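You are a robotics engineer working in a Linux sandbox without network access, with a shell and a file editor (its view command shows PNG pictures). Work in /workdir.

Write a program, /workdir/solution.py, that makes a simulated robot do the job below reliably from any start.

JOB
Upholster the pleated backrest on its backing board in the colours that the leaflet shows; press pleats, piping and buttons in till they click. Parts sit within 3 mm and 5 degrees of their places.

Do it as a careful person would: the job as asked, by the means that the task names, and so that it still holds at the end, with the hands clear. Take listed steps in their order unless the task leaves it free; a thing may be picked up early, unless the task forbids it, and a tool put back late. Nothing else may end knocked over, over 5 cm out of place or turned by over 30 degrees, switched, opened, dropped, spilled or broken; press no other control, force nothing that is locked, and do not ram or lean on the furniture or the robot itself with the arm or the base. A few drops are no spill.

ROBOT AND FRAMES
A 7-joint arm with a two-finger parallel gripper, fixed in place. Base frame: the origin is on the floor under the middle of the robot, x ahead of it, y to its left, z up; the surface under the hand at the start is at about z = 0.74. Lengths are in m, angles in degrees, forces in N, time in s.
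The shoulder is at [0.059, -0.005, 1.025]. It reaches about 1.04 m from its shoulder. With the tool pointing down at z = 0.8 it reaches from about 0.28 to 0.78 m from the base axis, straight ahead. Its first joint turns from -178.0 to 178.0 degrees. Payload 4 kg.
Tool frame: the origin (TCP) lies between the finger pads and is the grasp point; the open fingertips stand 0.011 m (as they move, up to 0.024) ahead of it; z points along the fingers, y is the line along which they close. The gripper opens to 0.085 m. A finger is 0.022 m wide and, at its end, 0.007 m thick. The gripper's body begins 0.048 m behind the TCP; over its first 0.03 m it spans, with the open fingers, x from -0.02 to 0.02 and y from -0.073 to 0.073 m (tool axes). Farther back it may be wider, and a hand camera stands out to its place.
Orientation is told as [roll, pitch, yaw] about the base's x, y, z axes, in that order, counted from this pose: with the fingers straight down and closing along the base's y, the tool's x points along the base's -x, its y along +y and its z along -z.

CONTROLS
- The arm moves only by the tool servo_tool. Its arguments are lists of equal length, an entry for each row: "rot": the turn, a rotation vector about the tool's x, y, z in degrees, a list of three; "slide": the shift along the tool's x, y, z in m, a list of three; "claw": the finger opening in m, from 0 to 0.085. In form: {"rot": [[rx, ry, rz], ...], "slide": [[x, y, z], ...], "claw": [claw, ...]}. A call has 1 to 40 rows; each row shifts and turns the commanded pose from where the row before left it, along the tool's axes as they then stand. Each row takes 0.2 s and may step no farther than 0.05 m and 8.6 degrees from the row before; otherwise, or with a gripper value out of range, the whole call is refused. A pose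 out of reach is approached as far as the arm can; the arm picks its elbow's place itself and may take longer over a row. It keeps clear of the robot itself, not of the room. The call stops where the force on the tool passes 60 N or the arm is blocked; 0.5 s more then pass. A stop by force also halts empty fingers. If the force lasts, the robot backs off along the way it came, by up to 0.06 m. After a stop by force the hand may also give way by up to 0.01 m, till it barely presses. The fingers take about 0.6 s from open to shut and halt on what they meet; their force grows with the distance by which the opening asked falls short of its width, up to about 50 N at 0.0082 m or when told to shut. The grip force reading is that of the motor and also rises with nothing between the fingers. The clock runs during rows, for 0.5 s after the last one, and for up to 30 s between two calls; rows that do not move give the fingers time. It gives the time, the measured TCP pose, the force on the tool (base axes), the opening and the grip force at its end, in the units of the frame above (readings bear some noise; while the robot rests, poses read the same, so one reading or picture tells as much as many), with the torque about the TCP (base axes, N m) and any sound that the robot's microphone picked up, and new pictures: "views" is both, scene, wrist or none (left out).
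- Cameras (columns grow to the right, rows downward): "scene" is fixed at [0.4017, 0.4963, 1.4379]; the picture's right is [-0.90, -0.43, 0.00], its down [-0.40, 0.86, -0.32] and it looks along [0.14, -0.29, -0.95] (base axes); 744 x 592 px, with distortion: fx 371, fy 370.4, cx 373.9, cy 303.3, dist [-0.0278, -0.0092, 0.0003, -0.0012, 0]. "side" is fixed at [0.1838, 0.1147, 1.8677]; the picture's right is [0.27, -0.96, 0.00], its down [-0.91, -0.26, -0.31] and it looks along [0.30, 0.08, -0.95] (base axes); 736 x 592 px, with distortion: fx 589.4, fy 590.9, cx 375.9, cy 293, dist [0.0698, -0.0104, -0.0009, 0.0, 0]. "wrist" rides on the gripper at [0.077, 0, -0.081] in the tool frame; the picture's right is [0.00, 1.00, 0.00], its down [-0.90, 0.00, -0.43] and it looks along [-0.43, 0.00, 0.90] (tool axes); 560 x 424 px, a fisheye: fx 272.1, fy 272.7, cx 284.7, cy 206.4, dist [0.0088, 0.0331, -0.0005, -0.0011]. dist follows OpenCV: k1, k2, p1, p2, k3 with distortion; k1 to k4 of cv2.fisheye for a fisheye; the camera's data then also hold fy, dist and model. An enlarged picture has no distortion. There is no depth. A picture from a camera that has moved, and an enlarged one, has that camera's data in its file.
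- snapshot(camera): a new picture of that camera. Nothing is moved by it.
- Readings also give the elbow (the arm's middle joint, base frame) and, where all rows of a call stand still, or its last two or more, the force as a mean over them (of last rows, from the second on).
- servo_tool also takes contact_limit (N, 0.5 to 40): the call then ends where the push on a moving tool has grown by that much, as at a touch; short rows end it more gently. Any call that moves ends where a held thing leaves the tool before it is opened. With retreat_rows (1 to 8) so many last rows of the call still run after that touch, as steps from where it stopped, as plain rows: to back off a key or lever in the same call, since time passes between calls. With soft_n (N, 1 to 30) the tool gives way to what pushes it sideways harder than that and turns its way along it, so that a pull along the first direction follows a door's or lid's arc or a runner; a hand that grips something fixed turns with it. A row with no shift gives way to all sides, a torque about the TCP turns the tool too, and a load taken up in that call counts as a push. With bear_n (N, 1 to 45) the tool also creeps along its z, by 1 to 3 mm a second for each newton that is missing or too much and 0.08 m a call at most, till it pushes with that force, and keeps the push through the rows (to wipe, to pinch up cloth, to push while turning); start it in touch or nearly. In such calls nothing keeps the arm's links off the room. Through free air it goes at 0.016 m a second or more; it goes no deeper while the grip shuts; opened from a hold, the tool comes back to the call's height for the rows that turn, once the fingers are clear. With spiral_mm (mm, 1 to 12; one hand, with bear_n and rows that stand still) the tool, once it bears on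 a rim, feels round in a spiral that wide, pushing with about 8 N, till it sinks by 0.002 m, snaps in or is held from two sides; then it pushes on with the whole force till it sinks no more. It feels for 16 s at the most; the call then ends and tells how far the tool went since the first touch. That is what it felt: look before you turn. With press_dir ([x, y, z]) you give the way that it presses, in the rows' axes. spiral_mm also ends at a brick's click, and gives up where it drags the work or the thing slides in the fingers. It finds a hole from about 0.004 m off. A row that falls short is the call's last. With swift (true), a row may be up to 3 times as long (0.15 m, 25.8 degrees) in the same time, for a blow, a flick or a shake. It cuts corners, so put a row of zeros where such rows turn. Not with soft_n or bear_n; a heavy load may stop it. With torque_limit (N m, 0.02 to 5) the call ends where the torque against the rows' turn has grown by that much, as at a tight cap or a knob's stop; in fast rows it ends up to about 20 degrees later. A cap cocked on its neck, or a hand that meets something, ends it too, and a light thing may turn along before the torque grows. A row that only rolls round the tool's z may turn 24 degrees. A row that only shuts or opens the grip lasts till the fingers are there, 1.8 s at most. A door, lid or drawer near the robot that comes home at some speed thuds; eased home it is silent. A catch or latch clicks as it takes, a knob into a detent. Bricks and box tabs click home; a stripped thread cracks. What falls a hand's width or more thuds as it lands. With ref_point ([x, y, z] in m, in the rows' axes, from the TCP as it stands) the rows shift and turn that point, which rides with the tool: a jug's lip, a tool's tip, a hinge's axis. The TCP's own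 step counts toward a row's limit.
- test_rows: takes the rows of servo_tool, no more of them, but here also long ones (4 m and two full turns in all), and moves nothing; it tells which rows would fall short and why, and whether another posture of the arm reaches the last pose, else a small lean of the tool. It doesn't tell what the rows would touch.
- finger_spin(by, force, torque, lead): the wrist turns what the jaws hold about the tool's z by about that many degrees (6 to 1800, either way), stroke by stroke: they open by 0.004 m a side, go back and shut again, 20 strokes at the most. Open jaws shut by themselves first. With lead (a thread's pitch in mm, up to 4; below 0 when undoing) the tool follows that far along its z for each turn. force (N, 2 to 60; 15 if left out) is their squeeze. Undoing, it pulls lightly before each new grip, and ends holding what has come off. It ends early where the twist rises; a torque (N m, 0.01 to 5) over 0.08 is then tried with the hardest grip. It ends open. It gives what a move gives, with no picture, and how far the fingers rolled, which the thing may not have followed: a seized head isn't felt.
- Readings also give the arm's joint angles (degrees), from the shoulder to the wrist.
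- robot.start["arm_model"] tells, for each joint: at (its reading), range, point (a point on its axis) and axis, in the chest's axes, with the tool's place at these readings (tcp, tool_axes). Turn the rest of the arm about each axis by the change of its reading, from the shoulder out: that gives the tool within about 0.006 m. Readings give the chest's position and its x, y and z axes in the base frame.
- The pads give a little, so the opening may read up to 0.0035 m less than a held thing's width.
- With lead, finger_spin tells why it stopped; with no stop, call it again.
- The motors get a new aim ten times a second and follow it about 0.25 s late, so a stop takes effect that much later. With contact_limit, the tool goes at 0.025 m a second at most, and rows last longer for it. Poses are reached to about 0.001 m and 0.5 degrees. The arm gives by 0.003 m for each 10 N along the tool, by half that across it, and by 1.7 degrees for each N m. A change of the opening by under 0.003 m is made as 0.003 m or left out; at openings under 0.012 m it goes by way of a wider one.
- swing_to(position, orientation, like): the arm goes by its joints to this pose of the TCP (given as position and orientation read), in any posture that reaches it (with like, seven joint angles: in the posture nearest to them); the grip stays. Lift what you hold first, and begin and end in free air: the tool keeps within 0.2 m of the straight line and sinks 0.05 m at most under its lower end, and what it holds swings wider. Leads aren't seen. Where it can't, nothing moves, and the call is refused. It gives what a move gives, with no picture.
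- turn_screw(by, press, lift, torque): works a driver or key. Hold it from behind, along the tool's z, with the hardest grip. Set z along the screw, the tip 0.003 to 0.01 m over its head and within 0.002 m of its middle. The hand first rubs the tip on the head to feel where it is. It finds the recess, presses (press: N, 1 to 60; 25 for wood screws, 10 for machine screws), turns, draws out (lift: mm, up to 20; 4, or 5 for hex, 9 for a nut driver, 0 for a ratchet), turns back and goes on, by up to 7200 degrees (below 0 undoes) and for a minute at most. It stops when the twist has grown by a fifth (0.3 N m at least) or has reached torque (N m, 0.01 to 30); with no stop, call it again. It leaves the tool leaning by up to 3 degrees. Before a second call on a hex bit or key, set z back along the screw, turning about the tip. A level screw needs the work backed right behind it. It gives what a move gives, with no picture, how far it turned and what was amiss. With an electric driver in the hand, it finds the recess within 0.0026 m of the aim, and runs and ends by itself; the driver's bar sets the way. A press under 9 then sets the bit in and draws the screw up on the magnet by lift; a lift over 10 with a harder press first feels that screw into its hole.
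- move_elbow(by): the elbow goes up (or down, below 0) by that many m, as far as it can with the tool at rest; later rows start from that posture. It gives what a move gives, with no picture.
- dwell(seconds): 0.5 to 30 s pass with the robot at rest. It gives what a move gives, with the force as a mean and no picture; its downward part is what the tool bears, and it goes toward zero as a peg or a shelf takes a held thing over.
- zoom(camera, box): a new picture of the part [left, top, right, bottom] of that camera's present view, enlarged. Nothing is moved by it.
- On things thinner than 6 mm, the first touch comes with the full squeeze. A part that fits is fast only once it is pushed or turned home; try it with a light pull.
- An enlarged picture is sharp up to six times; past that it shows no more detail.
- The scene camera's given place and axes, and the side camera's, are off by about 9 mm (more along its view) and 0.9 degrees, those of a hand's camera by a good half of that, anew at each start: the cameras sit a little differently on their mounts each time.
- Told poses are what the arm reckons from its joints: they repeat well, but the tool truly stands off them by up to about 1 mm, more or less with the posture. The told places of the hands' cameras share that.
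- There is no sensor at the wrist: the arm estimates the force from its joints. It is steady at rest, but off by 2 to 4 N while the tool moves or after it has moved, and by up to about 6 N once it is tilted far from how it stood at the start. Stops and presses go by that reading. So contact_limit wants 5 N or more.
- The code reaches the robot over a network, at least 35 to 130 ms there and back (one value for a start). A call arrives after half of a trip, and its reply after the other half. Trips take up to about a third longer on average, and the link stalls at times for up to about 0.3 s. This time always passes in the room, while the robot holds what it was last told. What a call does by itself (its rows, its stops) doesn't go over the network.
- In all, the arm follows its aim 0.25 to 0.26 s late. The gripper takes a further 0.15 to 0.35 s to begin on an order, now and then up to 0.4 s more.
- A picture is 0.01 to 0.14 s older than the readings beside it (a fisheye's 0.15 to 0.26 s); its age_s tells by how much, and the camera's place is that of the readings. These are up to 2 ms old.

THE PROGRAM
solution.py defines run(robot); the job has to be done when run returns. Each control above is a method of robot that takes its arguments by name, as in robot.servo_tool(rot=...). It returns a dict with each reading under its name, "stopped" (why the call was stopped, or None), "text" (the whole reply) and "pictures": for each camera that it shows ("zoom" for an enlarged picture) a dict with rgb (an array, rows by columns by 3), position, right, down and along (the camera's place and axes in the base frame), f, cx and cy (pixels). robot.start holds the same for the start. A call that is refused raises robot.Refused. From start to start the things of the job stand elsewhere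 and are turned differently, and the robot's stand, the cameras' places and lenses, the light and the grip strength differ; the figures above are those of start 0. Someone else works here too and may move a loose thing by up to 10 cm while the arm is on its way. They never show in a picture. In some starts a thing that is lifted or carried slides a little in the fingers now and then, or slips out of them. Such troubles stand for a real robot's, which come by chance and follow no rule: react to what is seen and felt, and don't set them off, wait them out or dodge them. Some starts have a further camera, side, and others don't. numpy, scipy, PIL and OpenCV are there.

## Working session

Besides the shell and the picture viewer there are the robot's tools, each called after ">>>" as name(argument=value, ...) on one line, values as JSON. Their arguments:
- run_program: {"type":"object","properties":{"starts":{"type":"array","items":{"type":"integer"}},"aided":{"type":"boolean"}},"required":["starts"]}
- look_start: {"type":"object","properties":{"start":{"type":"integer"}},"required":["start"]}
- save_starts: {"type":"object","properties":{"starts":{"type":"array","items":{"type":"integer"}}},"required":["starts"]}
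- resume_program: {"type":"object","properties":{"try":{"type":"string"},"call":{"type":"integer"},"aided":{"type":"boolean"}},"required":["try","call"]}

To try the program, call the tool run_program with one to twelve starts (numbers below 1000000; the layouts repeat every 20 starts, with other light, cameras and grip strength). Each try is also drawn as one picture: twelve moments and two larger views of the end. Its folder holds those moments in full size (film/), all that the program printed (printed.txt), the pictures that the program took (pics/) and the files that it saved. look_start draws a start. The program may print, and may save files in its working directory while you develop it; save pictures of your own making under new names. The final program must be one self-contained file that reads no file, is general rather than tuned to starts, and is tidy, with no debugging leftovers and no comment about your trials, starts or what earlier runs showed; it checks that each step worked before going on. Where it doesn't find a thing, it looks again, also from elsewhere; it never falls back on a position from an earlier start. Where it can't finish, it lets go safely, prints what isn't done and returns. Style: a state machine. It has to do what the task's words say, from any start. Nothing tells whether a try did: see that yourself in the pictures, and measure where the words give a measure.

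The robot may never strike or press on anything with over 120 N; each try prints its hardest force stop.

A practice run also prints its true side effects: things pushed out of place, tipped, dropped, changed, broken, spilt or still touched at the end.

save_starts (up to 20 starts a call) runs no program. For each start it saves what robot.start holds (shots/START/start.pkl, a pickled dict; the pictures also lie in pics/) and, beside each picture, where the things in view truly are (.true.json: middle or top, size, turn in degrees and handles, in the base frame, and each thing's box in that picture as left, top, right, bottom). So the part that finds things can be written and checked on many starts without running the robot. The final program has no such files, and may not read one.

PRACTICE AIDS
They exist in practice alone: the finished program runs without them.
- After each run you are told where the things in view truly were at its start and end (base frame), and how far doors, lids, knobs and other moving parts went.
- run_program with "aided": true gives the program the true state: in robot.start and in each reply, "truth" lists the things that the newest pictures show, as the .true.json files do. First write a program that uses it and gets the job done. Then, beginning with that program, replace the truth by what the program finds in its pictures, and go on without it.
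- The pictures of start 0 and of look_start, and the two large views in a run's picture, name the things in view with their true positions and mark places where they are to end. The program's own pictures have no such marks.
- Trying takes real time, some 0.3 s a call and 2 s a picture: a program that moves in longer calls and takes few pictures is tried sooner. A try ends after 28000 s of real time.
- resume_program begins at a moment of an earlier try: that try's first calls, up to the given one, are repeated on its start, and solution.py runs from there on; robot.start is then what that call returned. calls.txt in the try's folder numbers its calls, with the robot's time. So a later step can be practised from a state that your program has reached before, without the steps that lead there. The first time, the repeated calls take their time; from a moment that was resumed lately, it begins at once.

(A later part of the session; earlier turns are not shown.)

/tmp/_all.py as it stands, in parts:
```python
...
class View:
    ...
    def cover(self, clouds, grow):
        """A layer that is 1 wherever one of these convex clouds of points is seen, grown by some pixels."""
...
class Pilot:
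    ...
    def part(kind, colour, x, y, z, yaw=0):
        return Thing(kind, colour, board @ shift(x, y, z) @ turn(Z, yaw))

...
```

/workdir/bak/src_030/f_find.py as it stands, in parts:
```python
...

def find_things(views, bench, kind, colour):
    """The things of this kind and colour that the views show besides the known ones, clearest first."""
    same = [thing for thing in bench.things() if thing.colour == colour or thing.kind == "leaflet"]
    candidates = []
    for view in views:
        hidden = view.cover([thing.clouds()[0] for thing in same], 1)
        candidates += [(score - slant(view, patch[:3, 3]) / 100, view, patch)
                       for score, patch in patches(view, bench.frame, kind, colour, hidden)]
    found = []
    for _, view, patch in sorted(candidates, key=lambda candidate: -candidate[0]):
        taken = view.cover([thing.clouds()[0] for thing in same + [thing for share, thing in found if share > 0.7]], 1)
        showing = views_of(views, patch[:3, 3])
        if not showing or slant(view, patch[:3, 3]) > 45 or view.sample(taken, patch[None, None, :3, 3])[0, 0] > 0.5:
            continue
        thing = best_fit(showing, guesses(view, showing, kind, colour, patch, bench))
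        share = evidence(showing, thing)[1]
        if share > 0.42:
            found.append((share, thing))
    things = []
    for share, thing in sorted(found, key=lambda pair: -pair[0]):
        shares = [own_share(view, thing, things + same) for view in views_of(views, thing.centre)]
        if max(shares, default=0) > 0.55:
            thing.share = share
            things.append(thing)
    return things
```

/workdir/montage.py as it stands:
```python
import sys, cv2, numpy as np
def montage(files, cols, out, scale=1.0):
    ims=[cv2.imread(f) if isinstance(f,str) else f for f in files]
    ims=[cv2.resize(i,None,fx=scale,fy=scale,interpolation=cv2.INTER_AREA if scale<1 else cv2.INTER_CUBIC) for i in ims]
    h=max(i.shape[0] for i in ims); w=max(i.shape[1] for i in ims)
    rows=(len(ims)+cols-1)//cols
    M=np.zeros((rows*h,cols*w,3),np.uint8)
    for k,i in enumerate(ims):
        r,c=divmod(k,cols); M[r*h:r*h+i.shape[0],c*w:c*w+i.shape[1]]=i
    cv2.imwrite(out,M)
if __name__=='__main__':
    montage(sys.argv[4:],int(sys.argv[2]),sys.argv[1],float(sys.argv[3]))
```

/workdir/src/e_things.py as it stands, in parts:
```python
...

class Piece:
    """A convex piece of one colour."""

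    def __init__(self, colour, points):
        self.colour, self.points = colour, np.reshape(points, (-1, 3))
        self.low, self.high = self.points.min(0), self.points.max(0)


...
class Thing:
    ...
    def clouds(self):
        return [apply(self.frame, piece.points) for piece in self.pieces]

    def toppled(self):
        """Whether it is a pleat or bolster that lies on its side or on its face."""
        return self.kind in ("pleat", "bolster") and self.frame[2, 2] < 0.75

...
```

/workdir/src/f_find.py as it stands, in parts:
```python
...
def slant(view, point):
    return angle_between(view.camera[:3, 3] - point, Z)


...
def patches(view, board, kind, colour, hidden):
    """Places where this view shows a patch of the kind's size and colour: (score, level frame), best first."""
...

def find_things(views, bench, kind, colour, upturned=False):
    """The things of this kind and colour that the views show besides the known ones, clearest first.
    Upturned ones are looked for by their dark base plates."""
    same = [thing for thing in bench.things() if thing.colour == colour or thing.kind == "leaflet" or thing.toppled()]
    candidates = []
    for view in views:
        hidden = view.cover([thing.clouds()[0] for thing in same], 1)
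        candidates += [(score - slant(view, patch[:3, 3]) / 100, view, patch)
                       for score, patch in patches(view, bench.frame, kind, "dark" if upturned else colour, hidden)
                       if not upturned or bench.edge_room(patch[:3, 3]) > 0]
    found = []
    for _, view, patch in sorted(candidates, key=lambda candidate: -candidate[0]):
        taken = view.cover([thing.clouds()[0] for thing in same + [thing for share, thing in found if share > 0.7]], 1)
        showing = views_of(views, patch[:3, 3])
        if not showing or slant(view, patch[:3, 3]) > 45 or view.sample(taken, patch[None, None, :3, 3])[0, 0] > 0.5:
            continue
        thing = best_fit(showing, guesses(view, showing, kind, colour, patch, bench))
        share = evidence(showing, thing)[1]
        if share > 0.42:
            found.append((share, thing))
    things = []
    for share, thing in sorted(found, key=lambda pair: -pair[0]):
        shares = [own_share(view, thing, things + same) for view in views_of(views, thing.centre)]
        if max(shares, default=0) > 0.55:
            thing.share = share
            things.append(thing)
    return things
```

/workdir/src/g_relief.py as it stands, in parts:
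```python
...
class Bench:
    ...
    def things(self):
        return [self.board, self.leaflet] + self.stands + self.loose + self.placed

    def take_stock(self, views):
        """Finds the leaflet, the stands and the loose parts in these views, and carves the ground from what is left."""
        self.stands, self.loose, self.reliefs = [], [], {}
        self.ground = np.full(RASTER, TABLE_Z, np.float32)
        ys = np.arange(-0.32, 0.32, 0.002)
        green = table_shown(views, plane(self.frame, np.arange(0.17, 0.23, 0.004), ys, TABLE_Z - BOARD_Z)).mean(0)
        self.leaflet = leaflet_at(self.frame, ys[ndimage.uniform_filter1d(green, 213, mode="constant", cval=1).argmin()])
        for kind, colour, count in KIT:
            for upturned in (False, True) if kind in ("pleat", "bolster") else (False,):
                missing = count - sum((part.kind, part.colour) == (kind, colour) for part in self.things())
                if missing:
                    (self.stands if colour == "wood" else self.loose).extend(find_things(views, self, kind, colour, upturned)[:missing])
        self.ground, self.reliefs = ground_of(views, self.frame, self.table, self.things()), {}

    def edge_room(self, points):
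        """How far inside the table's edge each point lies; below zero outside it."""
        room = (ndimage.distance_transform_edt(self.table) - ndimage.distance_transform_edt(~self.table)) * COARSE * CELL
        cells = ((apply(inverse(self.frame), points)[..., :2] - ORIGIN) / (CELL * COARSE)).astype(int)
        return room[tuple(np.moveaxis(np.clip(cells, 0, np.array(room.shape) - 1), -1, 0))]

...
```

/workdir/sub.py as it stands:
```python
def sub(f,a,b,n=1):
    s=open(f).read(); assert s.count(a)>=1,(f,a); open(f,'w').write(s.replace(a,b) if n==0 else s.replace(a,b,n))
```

```bash
cd /workdir; cat src/a_geometry.py src/c_view.py src/d_board.py; cat build.py t36.py t35.py resume.py x4.py; ls runs | tail -30
```

```text
"""Upholsters the pleated backrest: pleats, piping, bolsters and buttons, in the leaflet's order."""
import copy
import functools
import heapq
import itertools

import cv2
import numpy as np
from scipy import ndimage
from scipy.optimize import least_squares
from scipy.spatial import ConvexHull
from scipy.spatial.transform import Rotation

# ---------------------------------------------------------------------------------------------
# Geometry.  Lengths are in m and angles in degrees; a pose is a 4 x 4 matrix in the base frame.
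# ---------------------------------------------------------------------------------------------

X, Y, Z = np.eye(3)
TOOL_DOWN = np.diag([-1.0, 1.0, -1.0])


def unit(v):
    return np.asarray(v, float) / (np.linalg.norm(v) + 1e-12)


def pose(position=(0, 0, 0), axes=np.eye(3)):
    result = np.eye(4)
    result[:3, :3], result[:3, 3] = axes, position
    return result


def shift(*by):
    return pose(np.ravel(by))


def turn(axis, degrees):
    return pose(axes=cv2.Rodrigues(unit(axis) * np.radians(degrees))[0])


def turn_about(point, axis, degrees):
    return shift(point) @ turn(axis, degrees) @ shift(np.negative(point))


def raised(frame, by):
    return shift(0, 0, by) @ frame


def nudge(step):
    """The pose made of a shift step[:3] and a rotation vector step[3:] in radians."""
    return pose(step[:3], Rotation.from_rotvec(step[3:6]).as_matrix())


def inverse(frame):
    return pose(-frame[:3, :3].T @ frame[:3, 3], frame[:3, :3].T)


def apply(frame, points):
    return np.asarray(points, float) @ frame[:3, :3].T + frame[:3, 3]


def rotation_between(a, b):
    """The rotation vector, in a's axes and in radians, that turns pose a into pose b."""
    return Rotation.from_matrix(a[:3, :3].T @ b[:3, :3]).as_rotvec()


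def apart(a, b):
    """How far apart two poses are, a turn counting as the shift that it gives 0.1 m away."""
    return np.linalg.norm(a[:3, 3] - b[:3, 3]) + 0.07 * np.linalg.norm(a[:3, :3] - b[:3, :3])


def angle_between(a, b):
    return np.degrees(np.arccos(np.clip(unit(a) @ unit(b), -1, 1)))


def heading(v):
    return np.degrees(np.arctan2(v[1], v[0]))


def blend(a, b, share):
    axes = a[:3, :3] @ Rotation.from_rotvec(share * rotation_between(a, b)).as_matrix()
    return pose(a[:3, 3] + share * (b[:3, 3] - a[:3, 3]), axes)


def frame_from(position, x, z):
    """The pose at position whose z axis is z and whose x axis lies nearest to x."""
    z = unit(z)
    x = unit(x - z * np.dot(x, z))
    return pose(position, np.column_stack([x, np.cross(z, x), z]))


def grid(*ranges):
    return np.stack(np.meshgrid(*ranges, indexing="ij"), -1)


def skin(corners, step):
    """Points, at most step apart, on the faces of a solid with these 2 x 2 x 2 corners."""
    points = np.reshape(corners, (2, 2, 2, 3))
    for axis in range(3):
        first, last = np.take(points, [0], axis), np.take(points, [1], axis)
        count = int(np.ceil(np.linalg.norm(last - first, axis=-1).max() / step)) + 1
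        points = first + np.linspace(0, 1, count).reshape([-1 if k == axis else 1 for k in range(4)]) * (last - first)
    outside = np.ones(points.shape[:3], bool)
    outside[1:-1, 1:-1, 1:-1] = False
    return points[outside]


class Trouble(Exception):
    """A step did not work out; the text says which."""


# ---------------------------------------------------------------------------------------------
# Pictures
# ---------------------------------------------------------------------------------------------

CAMERA_ON_TOOL = frame_from([0.077, 0, -0.081], Y, [-0.43, 0, 0.903])


class View:
    """One picture with its camera; for the hand camera also the tool's pose and the finger gap."""

    def __init__(self, picture, tool=None, gap=None):
        self.rgb = np.asarray(picture["rgb"], np.float32)
        self.told = pose(picture["position"] if tool is None else (tool @ CAMERA_ON_TOOL)[:3, 3],
                         np.column_stack([picture[k] for k in ("right", "down", "along")]))
        self.focal = np.array([picture["f"], picture.get("fy", picture["f"])])
        self.centre = np.array([picture["cx"], picture["cy"]])
        self.lens = np.r_[picture.get("dist", []), np.zeros(5)][:5]
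        self.fisheye = picture.get("model") == "fisheye"
        self.tool, self.gap, self.camera = tool, gap, self.told
        self.layers = {}

    def remount(self, mount):
        """Corrects the hand camera's place by its mounting error, a pose in the tool's frame."""
        self.camera = self.tool @ mount @ inverse(self.tool) @ self.told

    def project(self, points):
        """Pixel (column, row) of each point; far outside the picture for points that it cannot show."""
        seen = (np.asarray(points, float) - self.camera[:3, 3]) @ self.camera[:3, :3]
        k, off = self.lens, np.hypot(seen[..., 0], seen[..., 1]) + 1e-12
        angle = np.arctan2(off, seen[..., 2])
        if self.fisheye:
            a2 = angle ** 2
            radius = angle * (1 + a2 * (k[0] + a2 * (k[1] + a2 * (k[2] + a2 * k[3]))))
        else:
            radius = np.tan(np.minimum(angle, 1.0))
            radius = radius * (1 + k[0] * radius ** 2 + k[1] * radius ** 4)
        pixels = seen[..., :2] * (radius / off)[..., None] * self.focal + self.centre
        return np.where((angle < (1.15 if self.fisheye else 1.0))[..., None], pixels, -1e4)

    def sample(self, layer, points, outside=0.0):
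        """The values of a per-pixel layer where these points (rows x columns x 3) are seen."""
        pixels = self.project(points).astype(np.float32)
        return cv2.remap(layer, pixels, None, cv2.INTER_LINEAR, borderValue=[outside] * 4)

    def shows(self, points, border=2):
        pixels = self.project(points)
        return np.all((pixels > border) & (pixels < np.array(self.rgb.shape[1::-1]) - border), -1)

    def cover(self, clouds, grow):
        """A layer that is 1 wherever one of these convex clouds of points is seen, grown by some pixels."""
        layer = np.zeros(self.rgb.shape[:2], np.uint8)
        for cloud in clouds:
            pixels = self.project(cloud)
            pixels = pixels[np.abs(pixels).max(1) < 5000]
            if len(pixels) > 2:
                cv2.fillConvexPoly(layer, cv2.convexHull(pixels.round().astype(np.int32)), 1)
        return np.float32(cv2.dilate(layer, disc(grow)))

    def classify(self, tint, table=None):
        """Makes a layer for each colour, from the table's tint, and one for what the hand leaves in sight.
        Off the table, given as points on it, only what is brighter than the floor counts as white."""
        rgb = cv2.GaussianBlur(self.rgb, (0, 0), 0.7)
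        red, blue = np.moveaxis(np.float32(chroma(rgb) - tint), -1, 0)
        light, lit = rgb[..., 1], ramp(rgb.max(-1), 18, 32)
        green = ramp(np.hypot(red, blue), 0.14, 0.08) * lit
        wood = ramp(red, 0.2, 0.32) * ramp(blue, 0, -0.08) * ramp(red, 0.95, 0.75) * lit
        known = light[green + wood > 0.8]
        level = np.percentile(known, 60) if len(known) > 0.02 * light.size else 130
        plain = np.maximum(ramp(np.hypot(red - 0.22, blue - 0.1), 0.16, 0.08), ramp(rgb.min(-1), 215, 240))
        white = ramp(light / level, 0.55, 0.95)
        if table is not None:
            off = self.cover([table], 0) + green == 0
            floor = np.percentile(light[off], 85) if off.sum() > 500 else level
            white = np.where(off, ramp(light / floor, 1.03, 1.18), white)
        hand = self.cover([apply(self.tool, piece) for piece in finger_pieces(self.gap)], self.focal[0] / 90)
        self.layers = {
            "green": green, "wood": wood,
            "white": np.float32(plain * white),
            "grey": plain * ramp(light / level, 0.25, 0.45) * ramp(light / level, 1.45, 1.25),
            "dark": plain * ramp(light / level, 0.9, 0.65),
            "blue": ramp(blue, 0.22, 0.42) * ramp(red, -0.45, -0.25) * lit,
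            "teal": ramp(red, -0.12, -0.42) * ramp(blue, 0, 0.1) * lit,
            "red": ramp(red, 0.5, 0.85) * ramp(blue, -0.2, -0.05) * lit,
            "sight": (1 - hand) * np.float32(ndimage.maximum_filter(self.rgb.max(-1), 5) > 6)}

    def admit_shade(self):
        """Lets steps in brightness count as edges too, for things in the hand's shadow."""
        self.layers["light"] = 1.5 * np.log(cv2.GaussianBlur(self.rgb, (0, 0), 1).mean(-1) + 15)


def ramp(values, zero, one):
    return np.clip((values - zero) / (one - zero), 0, 1)


def disc(radius):
    return cv2.getStructuringElement(cv2.MORPH_ELLIPSE, (2 * int(radius) + 1,) * 2)


def plane(frame, xs, ys, z=0.0):
    """A raster of points in the frame's plane at height z."""
    return apply(frame, grid(xs, ys, [z])[:, :, 0])


def chroma(rgb):
    """The logarithms of red over green and blue over green, which shade leaves much as they are."""
    logs = np.log(rgb + 5)
    return logs[..., ::2] - logs[..., 1:2]


def commonest(colours, red_range, blue_range):
    """The commonest chroma within these ranges, or None if there is hardly any."""
    counts, reds, blues = np.histogram2d(*colours.T, bins=40, range=[red_range, blue_range])
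    if counts.sum() < 0.01 * len(colours) + 1:
        return None
    i, j = np.unravel_index(ndimage.gaussian_filter(counts, 1.5).argmax(), counts.shape)
    near = np.linalg.norm(colours - [reds[i], blues[j]], axis=1) < 0.06
    return np.median(colours[near], 0)


def table_chroma(views):
    pixels = np.concatenate([cv2.blur(view.rgb, (3, 3))[::3, ::3].reshape(-1, 3) for view in views])
    return commonest(chroma(pixels[pixels[:, 1] > 60]), (-0.45, -0.1), (-0.3, 0.03))


# ---------------------------------------------------------------------------------------------
# The backing board.  Its frame lies on its face: x away from the robot, y along its long sides.
# ---------------------------------------------------------------------------------------------

TABLE_Z, BOARD_Z = 0.740, 0.752
BOARD_HALF = np.array([0.128, 0.160])
BOARD_HOLES = np.array([[x, y, 0] for x in (-0.098, 0.098) for y in (-0.1, 0, 0.1)])


def spot_board(views):
    """The board's rough frame, as a wooden rectangle on the green top, or None."""
    cell = 0.006
    xs, ys = np.arange(-0.3, 1.1, cell), np.arange(-1.0, 1.0, cell)
    points = plane(np.eye(4), xs, ys, BOARD_Z)
    wood, green = np.zeros((2, len(xs), len(ys)), np.float32)
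    for view in views:
        table = table_chroma([view])
        if table is not None:
            rgb = view.sample(cv2.blur(view.rgb, (3, 3)), points)
            tint, lit = chroma(rgb) - table, rgb[..., 1] > 60
            wood += lit & (tint[..., 0] > 0.28) & (tint[..., 0] < 0.8) & (tint[..., 1] < -0.1)
            green += lit & (np.linalg.norm(tint, axis=-1) < 0.1)
    wood, green = np.minimum(wood, 1), np.minimum(green, 1)
    around = grid(*[np.arange(-42, 43) * cell] * 2)
    best, board = 0.5, None
    for yaw in range(0, 180, 3):
        beyond = (np.abs(around @ turn(Z, yaw)[:2, :2]) - BOARD_HALF).max(-1)
        face, rim = np.float32(beyond < 0), np.float32((beyond > 0.004) & (beyond < 0.03))
        face, rim = face / face.sum(), rim / rim.sum()
        score = cv2.filter2D(wood, -1, face - rim) + cv2.filter2D(green, -1, 0.6 * rim - 2 * face)
        i, j = np.unravel_index(score.argmax(), score.shape)
        if score[i, j] > best:
            centre = np.array([xs[i], ys[j], BOARD_Z])
            away = turn(Z, yaw)[:3, 0] @ centre > 0
            best, board = score[i, j], shift(centre) @ turn(Z, yaw if away else yaw + 180)
    return board


def dark_spots(view, frame, near, within, radius=0.0035):
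    """Round dark holes in the frame's plane, no farther than within from near, the clearest first."""
    cell = 0.00025 if within < 0.02 else 0.0005
    steps = np.arange(-within - 3 * radius, within + 3 * radius, cell)
    points = plane(frame @ shift(near), steps, steps)
    light = view.sample(view.rgb[..., 0], points)
    off = np.linalg.norm(grid(*[np.arange(-int(2.2 * radius / cell), int(2.2 * radius / cell) + 1) * cell] * 2), axis=-1)
    core, ring = np.float32(off < 0.7 * radius), np.float32((off > 1.5 * radius) & (off < 2.1 * radius))
    inner = cv2.filter2D(light, -1, core / core.sum())
    outer = cv2.erode(cv2.blur(light, (5, 5)), ring.astype(np.uint8))
    contrast = (outer - inner) / (outer + 20)
    peaks = (contrast > 0.25) & (contrast == ndimage.maximum_filter(contrast, len(off)))
    half, spots = len(off) // 2, []
    for i, j in sorted(np.argwhere(peaks), key=lambda peak: -contrast[tuple(peak)]):
        if min(i, j) >= half and max(i, j) < len(steps) - half:
            window = np.s_[i - half:i + half + 1, j - half:j + half + 1]
            darkness = (np.median(light[window][ring > 0]) - light[window]) / (outer[i, j] - inner[i, j])
            weight = np.clip(2.5 * darkness - 0.75, 0, 1) * (off < 1.6 * radius)
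            spots.append(np.tensordot(weight, points[window], 2) / weight.sum())
    return spots


def match_holes(view, board, within):
    """The board's holes in this view: the numbers of those found, and their pixels."""
    found = [(number, spot) for number, hole in enumerate(BOARD_HOLES)
             for spot in dark_spots(view, board, hole, within)[:3]]
    holes = BOARD_HOLES[[number for number, _ in found]] @ [1, 1j, 0]
    spots = np.array([apply(inverse(board), spot) @ [1, 1j, 0] for _, spot in found])
    best = []
    for a, b in itertools.combinations(range(len(found)), 2):
        stretch = (spots[a] - spots[b]) / (holes[a] - holes[b]) if holes[a] != holes[b] else 0
        if abs(stretch - 1) < 5 * within:
            misses = np.abs(spots[a] + stretch * (holes - holes[a]) - spots)
            best = max(best, [found[k] for k in np.flatnonzero(misses < 0.002 + 0.1 * within)], key=len)
    return [number for number, _ in best], view.project(np.reshape([spot for _, spot in best], (-1, 3)))


def calibrate(views, board):
    """Fits the hand camera's mounting error and the board's frame to the holes seen in these views,
    allowing each view the small error of the arm's own reckoning.  None if they do not agree."""
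    def place(values):
        mount = CAMERA_ON_TOOL @ nudge(values[:6]) @ inverse(CAMERA_ON_TOOL)
        for view, error in zip(views, values[9:].reshape(-1, 6)):
            view.remount(nudge(error) @ mount)
        return mount, board @ nudge([values[6], values[7], 0, 0, 0, values[8]])

    def misses(values):
        frame = place(values)[1]
        return np.concatenate([(view.project(apply(frame, BOARD_HOLES[numbers])) - pixels).ravel() / 0.3
                               for view, (numbers, pixels) in zip(views, matches)] + [values / spread])

    spread = np.r_[[0.01] * 3, [0.012] * 3, [1] * 3, ([0.0008] * 3 + [0.002] * 3) * len(views)]
    values = np.zeros(len(spread))
    for within in (0.035, 0.012):
        frame = place(values)[1]
        matches = [match_holes(view, frame, within) for view in views]
        matches = [(numbers, pixels) if len(numbers) > 2 and (within < 0.02 or not view.fisheye) else ([], np.zeros((0, 2)))
                   for view, (numbers, pixels) in zip(views, matches)]
        if sum(len(numbers) > 0 for numbers, _ in matches) < 2:
            return None
        values = least_squares(misses, values, loss="soft_l1", x_scale=np.minimum(spread, 0.01), max_nfev=25).x
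    note("calibration", values[:6], "views", np.abs(values[9:].reshape(-1, 6)[:, :3]).max(1), [len(n) for n, _ in matches])  # DEV
    return place(values) if np.median(np.abs(misses(values))) < 2 else None


import sys,glob,re
# build.py final | dev [upto] [extra.py]
mode=sys.argv[1]; upto=sys.argv[2] if len(sys.argv)>2 else 'z'
code=''.join(open(f).read() for f in sorted(glob.glob('src/*.py')) if f.split('/')[-1][0]<=upto)
if mode=='final':
    code=''.join(l for l in code.splitlines(True) if not l.rstrip().endswith('# DEV')).rstrip()+'\n'
else:
    code+=open('devtools.py').read()
    for f in sys.argv[3:]: code+=open(f).read()
open('solution.py','w').write(code); compile(code,'solution.py','exec'); print(len(code.splitlines()),'lines')
# re-run take_stock on kept stock views: run k [picture centre]
import dev,pickle,glob,sys,time
globals().update(dev.env('k')); from montage import montage
def stock(run,k):
    d=pickle.load(open(glob.glob(f'runs/{run}/k{k:03d}_*.pkl')[0],'rb')); V=[dev.revive(globals(),v) for v in d['views']]
    b=Bench(d['frame']); b.table=d['table']; pts=coarse_plane(b.frame,.74)[b.table]; b.placed=[Thing(*t[:3]) for t in d['placed']]
    for v in V: v.classify(d['tint'],pts)
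    t0=time.time(); b.take_stock(V); print(run,k,round(time.time()-t0),'s',[(t.kind[0]+t.colour[0],t.centre.round(3).tolist(),round(t.frame[2,2],2),round(t.share,2)) for t in b.loose if t.kind in('pleat','bolster')])
    return b,V
if __name__=='__main__':
    for k in sys.argv[2].split(','): b,V=stock(sys.argv[1],int(k))
    T=[t for t in b.loose if t.toppled()]
    if T: montage([dev.draw(globals(),v,T) for v in views_of(V,T[0].centre,3)],3,'v/w.png',.9)
import dev,pickle,glob,sys
globals().update(dev.env('j')); from montage import montage
run,k=sys.argv[1],int(sys.argv[2]); P=np.array(eval(sys.argv[3]))
d=pickle.load(open(glob.glob(f'runs/{run}/k{k:03d}_*.pkl')[0],'rb')); V=[dev.revive(globals(),v) for v in d['views']]
b=Bench(d['frame']); b.table=d['table']; pts=coarse_plane(b.frame,.74)[b.table]
for v in V: v.classify(d['tint'],pts)
ims=[]
for v in views_of(V,P,3):
    ims.append(dev.draw(globals(),v,[]))
for v in views_of(V,P,3):
    L=v.layers; im=np.zeros(v.rgb.shape)
    for c,col in dict(white=(255,255,255),green=(0,120,0),grey=(0,140,255),wood=(40,80,140),red=(0,0,255),blue=(255,0,0),teal=(200,200,0)).items():
        if c in L: im=np.maximum(im,L[c][...,None]*col)
    ims.append(np.uint8(im))
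print(list(L)); montage(ims,3,'v/w.png',.9)
# resume.py RUN K [extra.py | state]: solution.py that restores the job from kept state K
import sys,glob,pickle,base64,zlib,os,subprocess
run,k,extra=sys.argv[1:4]; subprocess.run(['python3','build.py','dev'],stdout=subprocess.DEVNULL)
d=pickle.load(open(glob.glob(f'runs/{run}/k{int(k):03d}_*.pkl')[0],'rb')); d.pop('views')
first=sys.argv[4] if len(sys.argv)>4 else run
st=pickle.load(open(glob.glob(f'runs/{first}/k001_survey.pkl')[0],'rb'))['start']; st=dict(st,pictures={'wrist':dict(st['pictures']['wrist'],rgb=st['pictures']['wrist']['rgb']*0)})
blob=base64.b64encode(zlib.compress(pickle.dumps((d,st)))).decode()
code=f'''
def restore(robot):
    import base64,zlib
    d,st=_pk.loads(zlib.decompress(base64.b64decode("{blob}")))
    for key in ('arm_model','chest position','pictures'): robot.start[key]=st[key]
    if 'position' not in robot.start: robot.start.update({{k:v for k,v in robot.dwell(seconds=0.5).items() if k!='pictures'}})
    job=Job(robot); b=job.bench=Bench(d['frame']); b.table=d['table']; b.ground=np.kron(d['ground'],np.ones((5,5),np.float32))
    def T(x):
        t=Thing(*x[:3]); t.share=x[3]; return t
    for x in d['things']: (b.stands if x[1]=='wood' else b.loose).append(T(x))
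    b.placed=[T(x) for x in d['placed']]; job.todo=[T(x) for x in d['todo']] if d['todo'] else None
    job.pilot.mount,job.pilot.tint,job.pilot.table=d['mount'],d['tint'],coarse_plane(b.frame,TABLE_Z)[b.table]
    job.arm.claw=0 if job.arm.gap<0.002 else job.arm.gap; job.part=d['part'] and T(d['part'])
    return job
'''
code+=open(extra).read() if extra.endswith('.py') else f'def run(robot):\n    job=restore(robot); job.locate=job.{extra}; job.run()\n'
open('solution.py','a').write(code); compile(open('solution.py').read(),'s','exec')
def run(robot):
    job=restore(robot); job.locate=job.survey; job.todo=job.todo[:1]; job.run()
025_start22
025_start23
025_start24
026_start26
026_start28
026_start29
026_start30
026_start32
026_start36
027_start29
028_start29
029_start31
029_start33
029_start40
029_start49
030_start34
030_start35
030_start38
030_start39
030_start56
030_start60
031_start41
031_start44
031_start45
031_start46
031_start47
031_start48
031_start50
031_start80
032_start44
```

```bash
cd /workdir; ls runs/032_start44 | head -40; export OMP_NUM_THREADS=1; python3 t36.py 032_start44 5; python3 t35.py 032_start44 5 "[0.253,0.285,0.76]"
```

```text
calls.txt
film
film.png
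k001_stock.pkl
k002_look.pkl
k003_hand.pkl
k004_look.pkl
k005_stock.pkl
k006_look.pkl
k007_stock.pkl
k008_look.pkl
k009_hand.pkl
k010_stock.pkl
k011_look.pkl
k012_hand.pkl
k013_look.pkl
k014_hand.pkl
k015_look.pkl
k016_stock.pkl
k017_look.pkl
k018_hand.pkl
k019_hand.pkl
k020_done.pkl
log.txt
pics
printed.txt
solution.py
032_start44 5 10 s [('bw', [0.253, 0.285, 0.76], np.float64(1.0), np.float64(0.43))]
['green', 'wood', 'white', 'grey', 'dark', 'blue', 'teal', 'red', 'sight']
```

View /workdir/v/w.png

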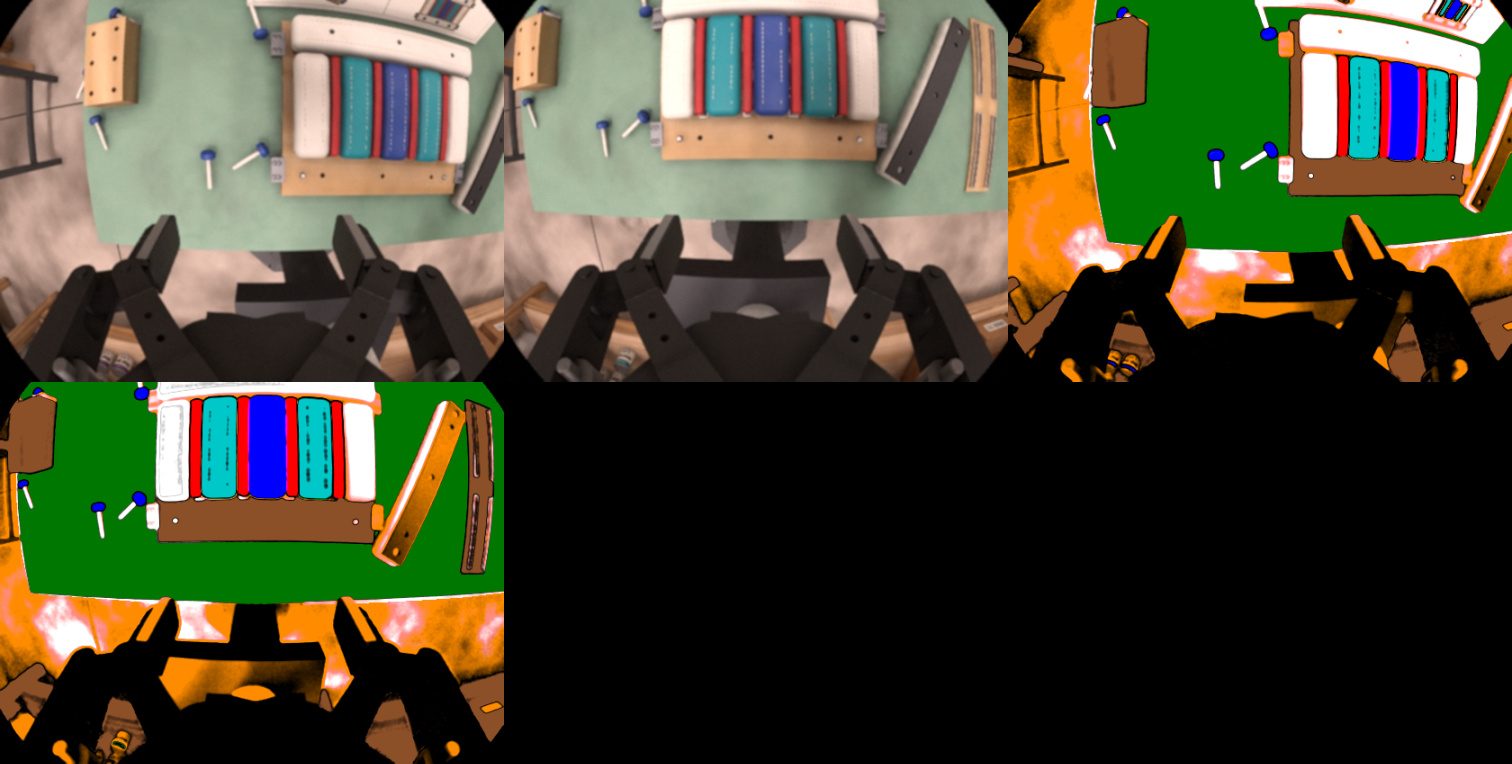

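```bash
cd /workdir; cat sub.py; python3 - <<'E'
from sub import sub
sub('src/f_find.py','''def find_things(views, bench, kind, colour, upturned=False):
    """The things of this kind and colour that the views show besides the known ones, clearest first.
    Upturned ones are looked for by their dark base plates."""''','''def find_things(views, bench, kind, colour):
    """The things of this kind and colour that the views show on the table besides the known ones, clearest
    first.  Pleats and bolsters may lie upturned, so their dark base plates are looked for too."""''')
sub('src/f_find.py','''    for view in views:
        hidden = view.cover([thing.clouds()[0] for thing in same], 1)
        candidates += [(score - slant(view, patch[:3, 3]) / 100, view, patch)
                       for score, patch in patches(view, bench.frame, kind, "dark" if upturned else colour, hidden)
                       if not upturned or bench.edge_room(patch[:3, 3]) > 0]
''','''    for view, shade in itertools.product(views, (colour, "dark") if kind in PADDED else (colour,)):
        hidden = view.cover([thing.clouds()[0] for thing in same], 1)
        candidates += [(score - slant(view, patch[:3, 3]) / 100, view, patch)
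                       for score, patch in patches(view, bench.frame, kind, shade, hidden)
                       if bench.edge_room(patch[:3, 3]) > (0 if kind in PADDED else -0.03)]
''')
sub('src/e_things.py','''        return self.kind in ("pleat", "bolster") and self.frame[2, 2] < 0.75''','''        return self.kind in PADDED and self.frame[2, 2] < 0.75''')
sub('src/e_things.py','''class Piece:
''','''PADDED = ("pleat", "bolster")


class Piece:
''')
sub('src/g_relief.py','''            for upturned in (False, True) if kind in ("pleat", "bolster") else (False,):
                missing = count - sum((part.kind, part.colour) == (kind, colour) for part in self.things())
                if missing:
                    (self.stands if colour == "wood" else self.loose).extend(find_things(views, self, kind, colour, upturned)[:missing])
''','''            missing = count - sum((part.kind, part.colour) == (kind, colour) for part in self.placed)
            if missing:
                (self.stands if colour == "wood" else self.loose).extend(find_things(views, self, kind, colour)[:missing])
''')
E
export OMP_NUM_THREADS=1; python3 t36.py 032_start44 1,5,7,10,16; cat t10.py t33.py
```

```text
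def sub(f,a,b,n=1):
    s=open(f).read(); assert s.count(a)>=1,(f,a); open(f,'w').write(s.replace(a,b) if n==0 else s.replace(a,b,n))
032_start44 1 13 s [('bw', [0.49, -0.367, 0.76], np.float64(-1.0), np.float64(0.92))]
032_start44 5 11 s [('bw', [0.474, -0.269, 0.76], np.float64(-1.0), np.float64(0.96))]
032_start44 7 11 s [('bw', [0.473, -0.268, 0.76], np.float64(-1.0), np.float64(0.95))]
032_start44 10 8 s [('bw', [0.439, -0.282, 0.76], np.float64(-1.0), np.float64(0.97))]
032_start44 16 10 s [('bw', [0.464, -0.298, 0.76], np.float64(1.0), np.float64(0.99))]
import dev,pickle,sys,time
globals().update(dev.env('h'))
np.set_printoptions(precision=1,suppress=True,linewidth=170)
from montage import montage
for a in sys.argv[1:]:
    i=int(a.split('start')[-1])%20; S,V,bench=dev.stock(globals(),i,a if '_' in a else None); T=dev.truth(i); t0=time.time()
    bench.take_stock(V); known=bench.things()
    out=' '.join(f'{t.kind[:2]}{t.share:.2f}' for t in bench.stands+bench.loose if t.share<.7)+f' n={len(bench.stands+bench.loose)}'
    err=[]
    for t in T:
        c=[k for k in known if k.kind in t['name'].replace('piping','')]
        cen=lambda k: apply(k.frame,[0,0,-.022]) if k.kind=='button' else k.centre
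        k=min(c,key=lambda k:np.linalg.norm(cen(k)-t['centre'])); e=(cen(k)-t['centre'])*1000; dt=angle_between(k.frame[:3,2],Z)-t['tilt']
        if np.linalg.norm(e)>3 or abs(dt)>6: err.append(f"{k.kind}{e}tilt{t['tilt']}{dt:+.0f}")
    print(a,f'{time.time()-t0:.0f}s',out,*err)
    pickle.dump(dict(frame=bench.frame,table=bench.table,ground=bench.ground[::5,::5].copy(),things=[(k.kind,k.colour,k.frame,k.share) for k in bench.stands+bench.loose]),open(f'v/bench_{a}.pkl','wb'))
    if len(sys.argv)==2: montage([dev.draw(globals(),v,known[2:],1.2,(40,0,520,330),True) for v in V],3,'v/w.png'); cv2.imwrite('v/r.png',dev.relief_pic(globals(),bench))
# first stock vs the layout's truth: which things are not where the layout has them
import dev,pickle,glob,re,numpy as np,sys
for run in sorted(glob.glob('runs/02[1569]_*')+glob.glob('runs/03*')):
    f=glob.glob(run+'/k002_stock.pkl')
    if not f: continue
    d=pickle.load(open(f[0],'rb')); n=int(run.split('start')[1])%20
    out=[]
    for t in dev.truth(n):
        kind=t['name'].split()[-1]; kind={'strip':'strip','button':'button','pleat':'pleat','bolster':'bolster'}.get(kind)
        if not kind: continue
        c=np.array(t['centre'][:2]); ds=[]
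        for k,col,fr,s in d['things']:
            if k==kind:
                p=fr[:3,3]-(0.0225*fr[:3,2] if k=='button' else 0); ds.append(np.linalg.norm(p[:2]-c))
        if min(ds,default=1)>0.012: out.append((kind,c.round(3).tolist(),round(min(ds,default=1)*1000)))
    print(run[5:],out)
```

```bash
cd /workdir; export OMP_NUM_THREADS=1; R=$(ls runs | grep -E '^(026|029|030|031)_' ); A=$(echo $R | tr ' ' '\n' | awk 'NR%2==0'); B=$(echo $R | tr ' ' '\n' | awk 'NR%2==1'); (timeout 560 python3 t10.py $A > /tmp/a.txt 2>&1 &) ; timeout 560 python3 t10.py $B > /tmp/b.txt 2>&1; sleep 5; cat /tmp/a.txt /tmp/b.txt
```

```text
026_start28 26s  n=19 strip[ 1.8  0.5 -3.3]tilt96-12 strip[ 0.1 -0.2 -2.3]tilt92-8
026_start30 24s  n=19 button[ 0.9 -1.5  2.7]tilt67+6
026_start36 23s  n=19
029_start33 21s ra0.63 n=19
029_start49 21s ra0.66 n=19
030_start35 20s  n=19
030_start39 20s  n=19
030_start60 20s  n=19 strip[-1.1  0.9 -3.3]tilt98-14
031_start44 25s ra0.66 n=19
031_start46 34s ra0.67 n=19 pleat[ 0.2 -0.   3.6]tilt0+1
031_start48 37s  n=19 pleat[ 1.3 -0.5  3.9]tilt0+1 strip[ 0.7  0.6 -3.3]tilt96-12 strip[-1.2 -0.6 -2.3]tilt92-8
031_start80 37s  n=19
026_start26 24s ra0.67 n=19
026_start29 20s ra0.65 n=19
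026_start32 20s  n=19
029_start31 21s  n=19 pleat[-0.   0.7  3.5]tilt0+2
029_start40 21s  n=19
030_start34 22s  n=19
030_start38 22s bu0.67 n=19
030_start56 20s  n=19 pleat[-0.4  1.2  3.4]tilt0+3
031_start41 25s  n=19
031_start45 34s  n=19
031_start47 34s  n=19
031_start50 38s  n=19
```

```bash
cd /workdir; cat tr.sh st.sh; ./tr.sh 031_start48 14 2>&1 | cut -c1-230 | head -70
```

```text
#!/bin/bash
# context of each trouble: run [before] [which]
grep -v '^   e' /workdir/runs/$1/log.txt | grep -vE '^(options|== choose)' | sed -e 's/mean force: [^|]*//' -e "s/'final': //;s/'width': /w/;s/'give': /g/;s/'skew': /sk/;s/'cost': /c/;s/'opening': /o/" | awk -v B=${2:-10} -v W=${3:-0} '{L[NR]=$0} /^TROUBLE/{n++; if(W==0||W==n){print "--- " n; for(i=NR-B;i<=NR;i++) print L[i]}}' | cut -c1-${4:-200}
#!/bin/bash
# steps & troubles, compact: run [tail]
grep -E "^(STEP|TROUBLE|SWING|inward|keep .* (stock|look))" /workdir/runs/$1/log.txt | sed -e "s/'final': //;s/'width': /w/;s/'give': /g/;s/'skew': /sk/;s/'cost': /c/;s/'opening': /o/;s/^STEP //" | awk '/^keep/{k=$2" "$3" "$4; if($3=="stock")print k; next} {key=$1$2$3; if(k~/look/){print $0" @"k; k=""} else if($1!~/^[0-9]/) print}' | tail -${2:-30} | cut -c1-150
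--- 1
   > t708.1 [0.5933, -0.1201, 0.8457] [-0.2, -0.2, 179.9] F[-0.3, 2.1, 0.0] gap 0.0 q[-18, 44, -10, 81, 8, 56, 7] 
   > t710.0 [0.5937, -0.1203, 0.8285] [-0.1, 0.0, 179.9] F[1.1, 0.5, 1.8] gap 0.0 q[-18, 45, -9, 82, 8, 54, 7] stopped in row 6: touch'
   > t711.7 [0.5937, -0.12, 0.8271] [0.1, 0.3, 180.0] F[-12.9, 3.1, 38.8] gap 0.0 q[-18, 45, -9, 82, 8, 53, 7] | heard: snap
pressed button 0.7832 -0.6168 True
   > t712.7 [0.5929, -0.1199, 0.8483] [0.1, 0.2, -180.0] F[0.5, 0.9, -1.1] gap 0.0 q[-18, 43, -9, 81, 8, 56, 7] 
== record
keep 54 done 712.7
STEP 5 place button [0.694, 0.039, 0.751] {w0.022, g0.0055, True, sk0, c0.1344, o0.036} [-0.206, -0.456, -0.866]
== look
   > t719.6 [0.6834, 0.0916, 0.8669] [-15.7, 5.4, 64.1] F[0.2, 0.4, -1.2] gap 0.0852 q[31, 49, 32, 73, -12, 53, -120] 
   > t721.1 [0.6844, 0.0916, 0.8672] [-15.5, 5.4, 64.2] F[-0.9, 0.9, 0.5] gap 0.0852 q[23, 47, 15, 72, 4, 53, -130] 
SWING True 0.1067
   > t725.1 [0.4456, -0.2209, 1.053] [0.1, -0.1, 64.4] F[0.2, 1.4, -0.3] gap 0.0852 q[-17, 19, 18, 83, -6, 79, -80] 
   > t726.6 [0.4449, -0.2204, 1.0521] [0.1, 0.0, 65.4] F[0.1, -0.3, 0.1] gap 0.0852 q[-30, 19, 0, 82, 0, 79, -84] 
TROUBLE the arm found no way to a pose
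--- 2
   > t1050.6 [0.3892, -0.234, 0.8404] [-0.5, -50.7, 60.4] F[0.8, 1.1, -1.0] gap 0.0212 q[-70, 50, -8, 98, -38, 70, -31] 
tap [0.0, 0.0, 0.0] [-0.5, -0.1, -10.3]
   > t1052.0 [0.3897, -0.2339, 0.8205] [0.1, -50.5, 60.1] F[0.7, 0.7, -0.4] gap 0.0212 q[-70, 52, -9, 98, -37, 67, -31] 
   > t1053.3 [0.3896, -0.2338, 0.8207] [0.0, -50.4, 60.1] F[1.3, 0.3, -0.3] gap 0.0356 q[-70, 52, -9, 98, -37, 67, -31] 
   > t1054.6 [0.3757, -0.2566, 0.8428] [0.0, -50.4, 60.1] F[0.9, 2.5, -1.8] gap 0.0356 q[-72, 50, -8, 95, -35, 72, -33] 
== press
   > t1057.8 [0.397, -0.2206, 0.846] [0.3, -0.1, -0.1] F[0.0, -0.1, 0.6] gap 0.0 q[-4, 33, 43, 112, -31, 46, -116] 
   > t1059.4 [0.3971, -0.2206, 0.846] [0.4, -0.1, -0.1] F[-0.6, 0.5, -1.0] gap 0.0 q[-16, 30, 24, 112, -18, 42, -129] 
   > t1061.2 [0.3973, -0.2211, 0.8289] [0.4, -0.1, -0.1] F[-1.2, 1.0, 0.9] gap 0.0 q[-17, 32, 24, 113, -20, 40, -127] stopped in row 6: touch'
   > t1062.8 [0.3976, -0.2207, 0.8272] [0.2, -0.2, -0.1] F[-9.1, 6.3, 40.7] gap 0.0 q[-17, 32, 24, 113, -20, 39, -127] | heard: snap
pressed button 1.1832 -0.5168 True
   > t1063.8 [0.3971, -0.2203, 0.8545] [0.1, 0.0, -0.1] F[-0.2, 1.9, 0.0] gap 0.0 q[-15, 29, 26, 112, -18, 44, -129] 
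== record
keep 77 done 1063.8
TROUBLE the hand cannot get at a button
```

```bash
cd /workdir; ./st.sh 031_start48 60 | cut -c1-260 | tail -42
```

```text
2 stock 39.0
17 place pleat [0.382, 0.17, 0.758] {w0.046, g0.009, True, sk0, c0.0, o0.06} [0.0, 0.0, -1.0] @3 look 78.1
16 place pleat [0.57, 0.016, 0.758] {w0.046, g0.009, True, sk0, c0.0, o0.06} [0.0, 0.0, -1.0] @7 look 106.8
15 place pleat [0.6, 0.102, 0.758] {w0.046, g0.009, True, sk0, c0.3, o0.054} [0.0, 0.0, -1.0] @11 look 135.3
14 place pleat [0.406, 0.101, 0.758] {w0.046, g0.009, True, sk0, c0.0, o0.06} [0.0, 0.0, -1.0] @15 look 165.3
13 place pleat [0.392, 0.011, 0.758] {w0.046, g0.009, True, sk0, c0.25, o0.06} [-0.246, 0.08, -0.966] @19 look 193.0
12 place strip [0.393, -0.605, 0.763] {w0.013, g0.002, True, sk0, c0.4668, o0.027} [0.0, 0.139, -0.99] @23 look 224.4
11 place strip [0.519, -0.714, 0.746] {w0.0328, g0.0035, True, sk0, c1.3534, o0.0468} [0.489, -0.106, -0.866] @27 look 272.7
10 park strip [0.66, -0.546, 0.746] {w0.0328, g0.0035, False, sk0, c1.37, o0.0468} [-0.032, -0.499, -0.866] @31 look 327.3
10 place strip [0.561, 0.045, 0.746] {w0.0328, g0.0035, True, sk0, c0.3445, o0.0468} [0.0, 0.0, -1.0] @33 look 387.1
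9 park strip [0.363, -0.711, 0.746] {w0.0328, g0.0035, False, sk15, c2.0514, o0.0498} [-0.31, -0.392, -0.866] @37 look 457.1
9 place strip [0.558, 0.061, 0.746] {w0.0328, g0.0035, True, sk0, c0.3305, o0.0468} [0.0, 0.0, -1.0] @39 look 516.1
8 place bolster [0.466, -0.442, 0.76] {w0.05, g0.005, True, sk0, c0.0, o0.064} [0.0, 0.0, -1.0] @43 look 590.8
7 place bolster [0.454, -0.549, 0.76] {w0.05, g0.005, True, sk0, c0.0, o0.064} [0.0, 0.0, -1.0] @47 look 632.6
6 place button [0.661, 0.257, 0.751] {w0.022, g0.0055, True, sk0, c0.1344, o0.036} [0.097, -0.49, -0.866] @51 look 674.8
inward 9 [0.02, -0.045, 0.0]
SWING True 0.1067
TROUBLE the arm found no way to a pose
55 stock 751.8
5 place button [0.541, -0.02, 0.751] {w0.022, g0.0055, True, sk0, c0.3856, o0.036} [-0.457, -0.202, -0.866] @56 look 771.5
4 park button [0.346, 0.215, 0.751] {w0.022, g0.0055, False, sk0, c0.1111, o0.036} [-0.012, -0.173, -0.985] @60 look 826.9
inward 16 [0.025, -0.08, 0.0]
4 place button [0.556, 0.042, 0.751] {w0.022, g0.0055, True, sk0, c0.0, o0.036} [0.038, 0.655, -0.755] @62 look 860.2
3 park button [0.694, 0.039, 0.751] {w0.022, g0.0055, False, sk0, c0.7326, o0.036} [0.186, -0.087, -0.979] @66 look 920.0
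3 place button [0.575, 0.016, 0.751] {w0.022, g0.0055, True, sk0, c0.1344, o0.036} [-0.456, 0.205, -0.866] @68 look 954.3
2 park button [0.586, 0.245, 0.752] {w0.012, g0.0015, False, sk0, c2.6111, o0.026} [-0.019, -0.171, -0.985] @72 look 993.5
inward 39 [-0.15, -0.07, 0.0]
2 place button [0.551, 0.069, 0.751] {w0.022, g0.0055, True, sk0, c0.1344, o0.036} [0.188, -0.463, -0.866] @74 look 1034.2
TROUBLE the hand cannot get at a button
78 stock 1092.2
1 park button [0.497, 0.203, 0.751] {w0.012, g0.0015, False, sk0, c5.8889, o0.015} [0.346, -0.052, -0.937] @79 look 1112.7
inward 5 [-0.005, -0.025, 0.0]
1 place button [0.551, 0.044, 0.751] {w0.022, g0.0055, True, sk0, c0.0, o0.036} [0.218, 0.619, -0.755] @81 look 1148.0
```

```bash
cd /workdir; cat t27.py; export OMP_NUM_THREADS=1; python3 t27.py 031_start48 78 button 0
```

```text
# relief picture around loose parts of a kept state + best view
import dev,pickle,glob,sys
from t24 import *
run,k=sys.argv[1],int(sys.argv[2]); d,b=state(run,k)
t=[t for t in b.loose if t.kind==(sys.argv[3] if len(sys.argv)>3 else 'button')][int(sys.argv[4]) if len(sys.argv)>4 else 0]
c=((apply(inverse(b.frame),t.centre)[:2]-ORIGIN)*1000).astype(int)
im=dev.relief_pic(globals(),b)[::-1,::-1]; im=np.pad(im,((150,150),(150,150),(0,0)))[c[0]:c[0]+300,c[1]:c[1]+300][::-1,::-1]
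ims=[cv2.resize(im,(560,560),interpolation=cv2.INTER_NEAREST)]
V=[dev.revive(globals(),v) for v in d['views']]
for v in sorted(V,key=lambda v:slant(v,t.centre))[:2]:
    im=dev.draw(globals(),v,[]); c=np.clip(v.project(t.centre).astype(int),110,np.array(im.shape[1::-1])-110); ims.append(cv2.resize(im[c[1]-110:c[1]+110,c[0]-110:c[0]+110],(560,560),interpolation=cv2.INTER_CUBIC))
montage(ims,3,'v/w.png',.8); print(t.centre,-t.frame[:3,2],b.edge_room(apply(t.frame,t.points)).min())
[0.49720585 0.20294726 0.75147897] [ 0.15918025 -0.97480878 -0.15623538] 0.065
```

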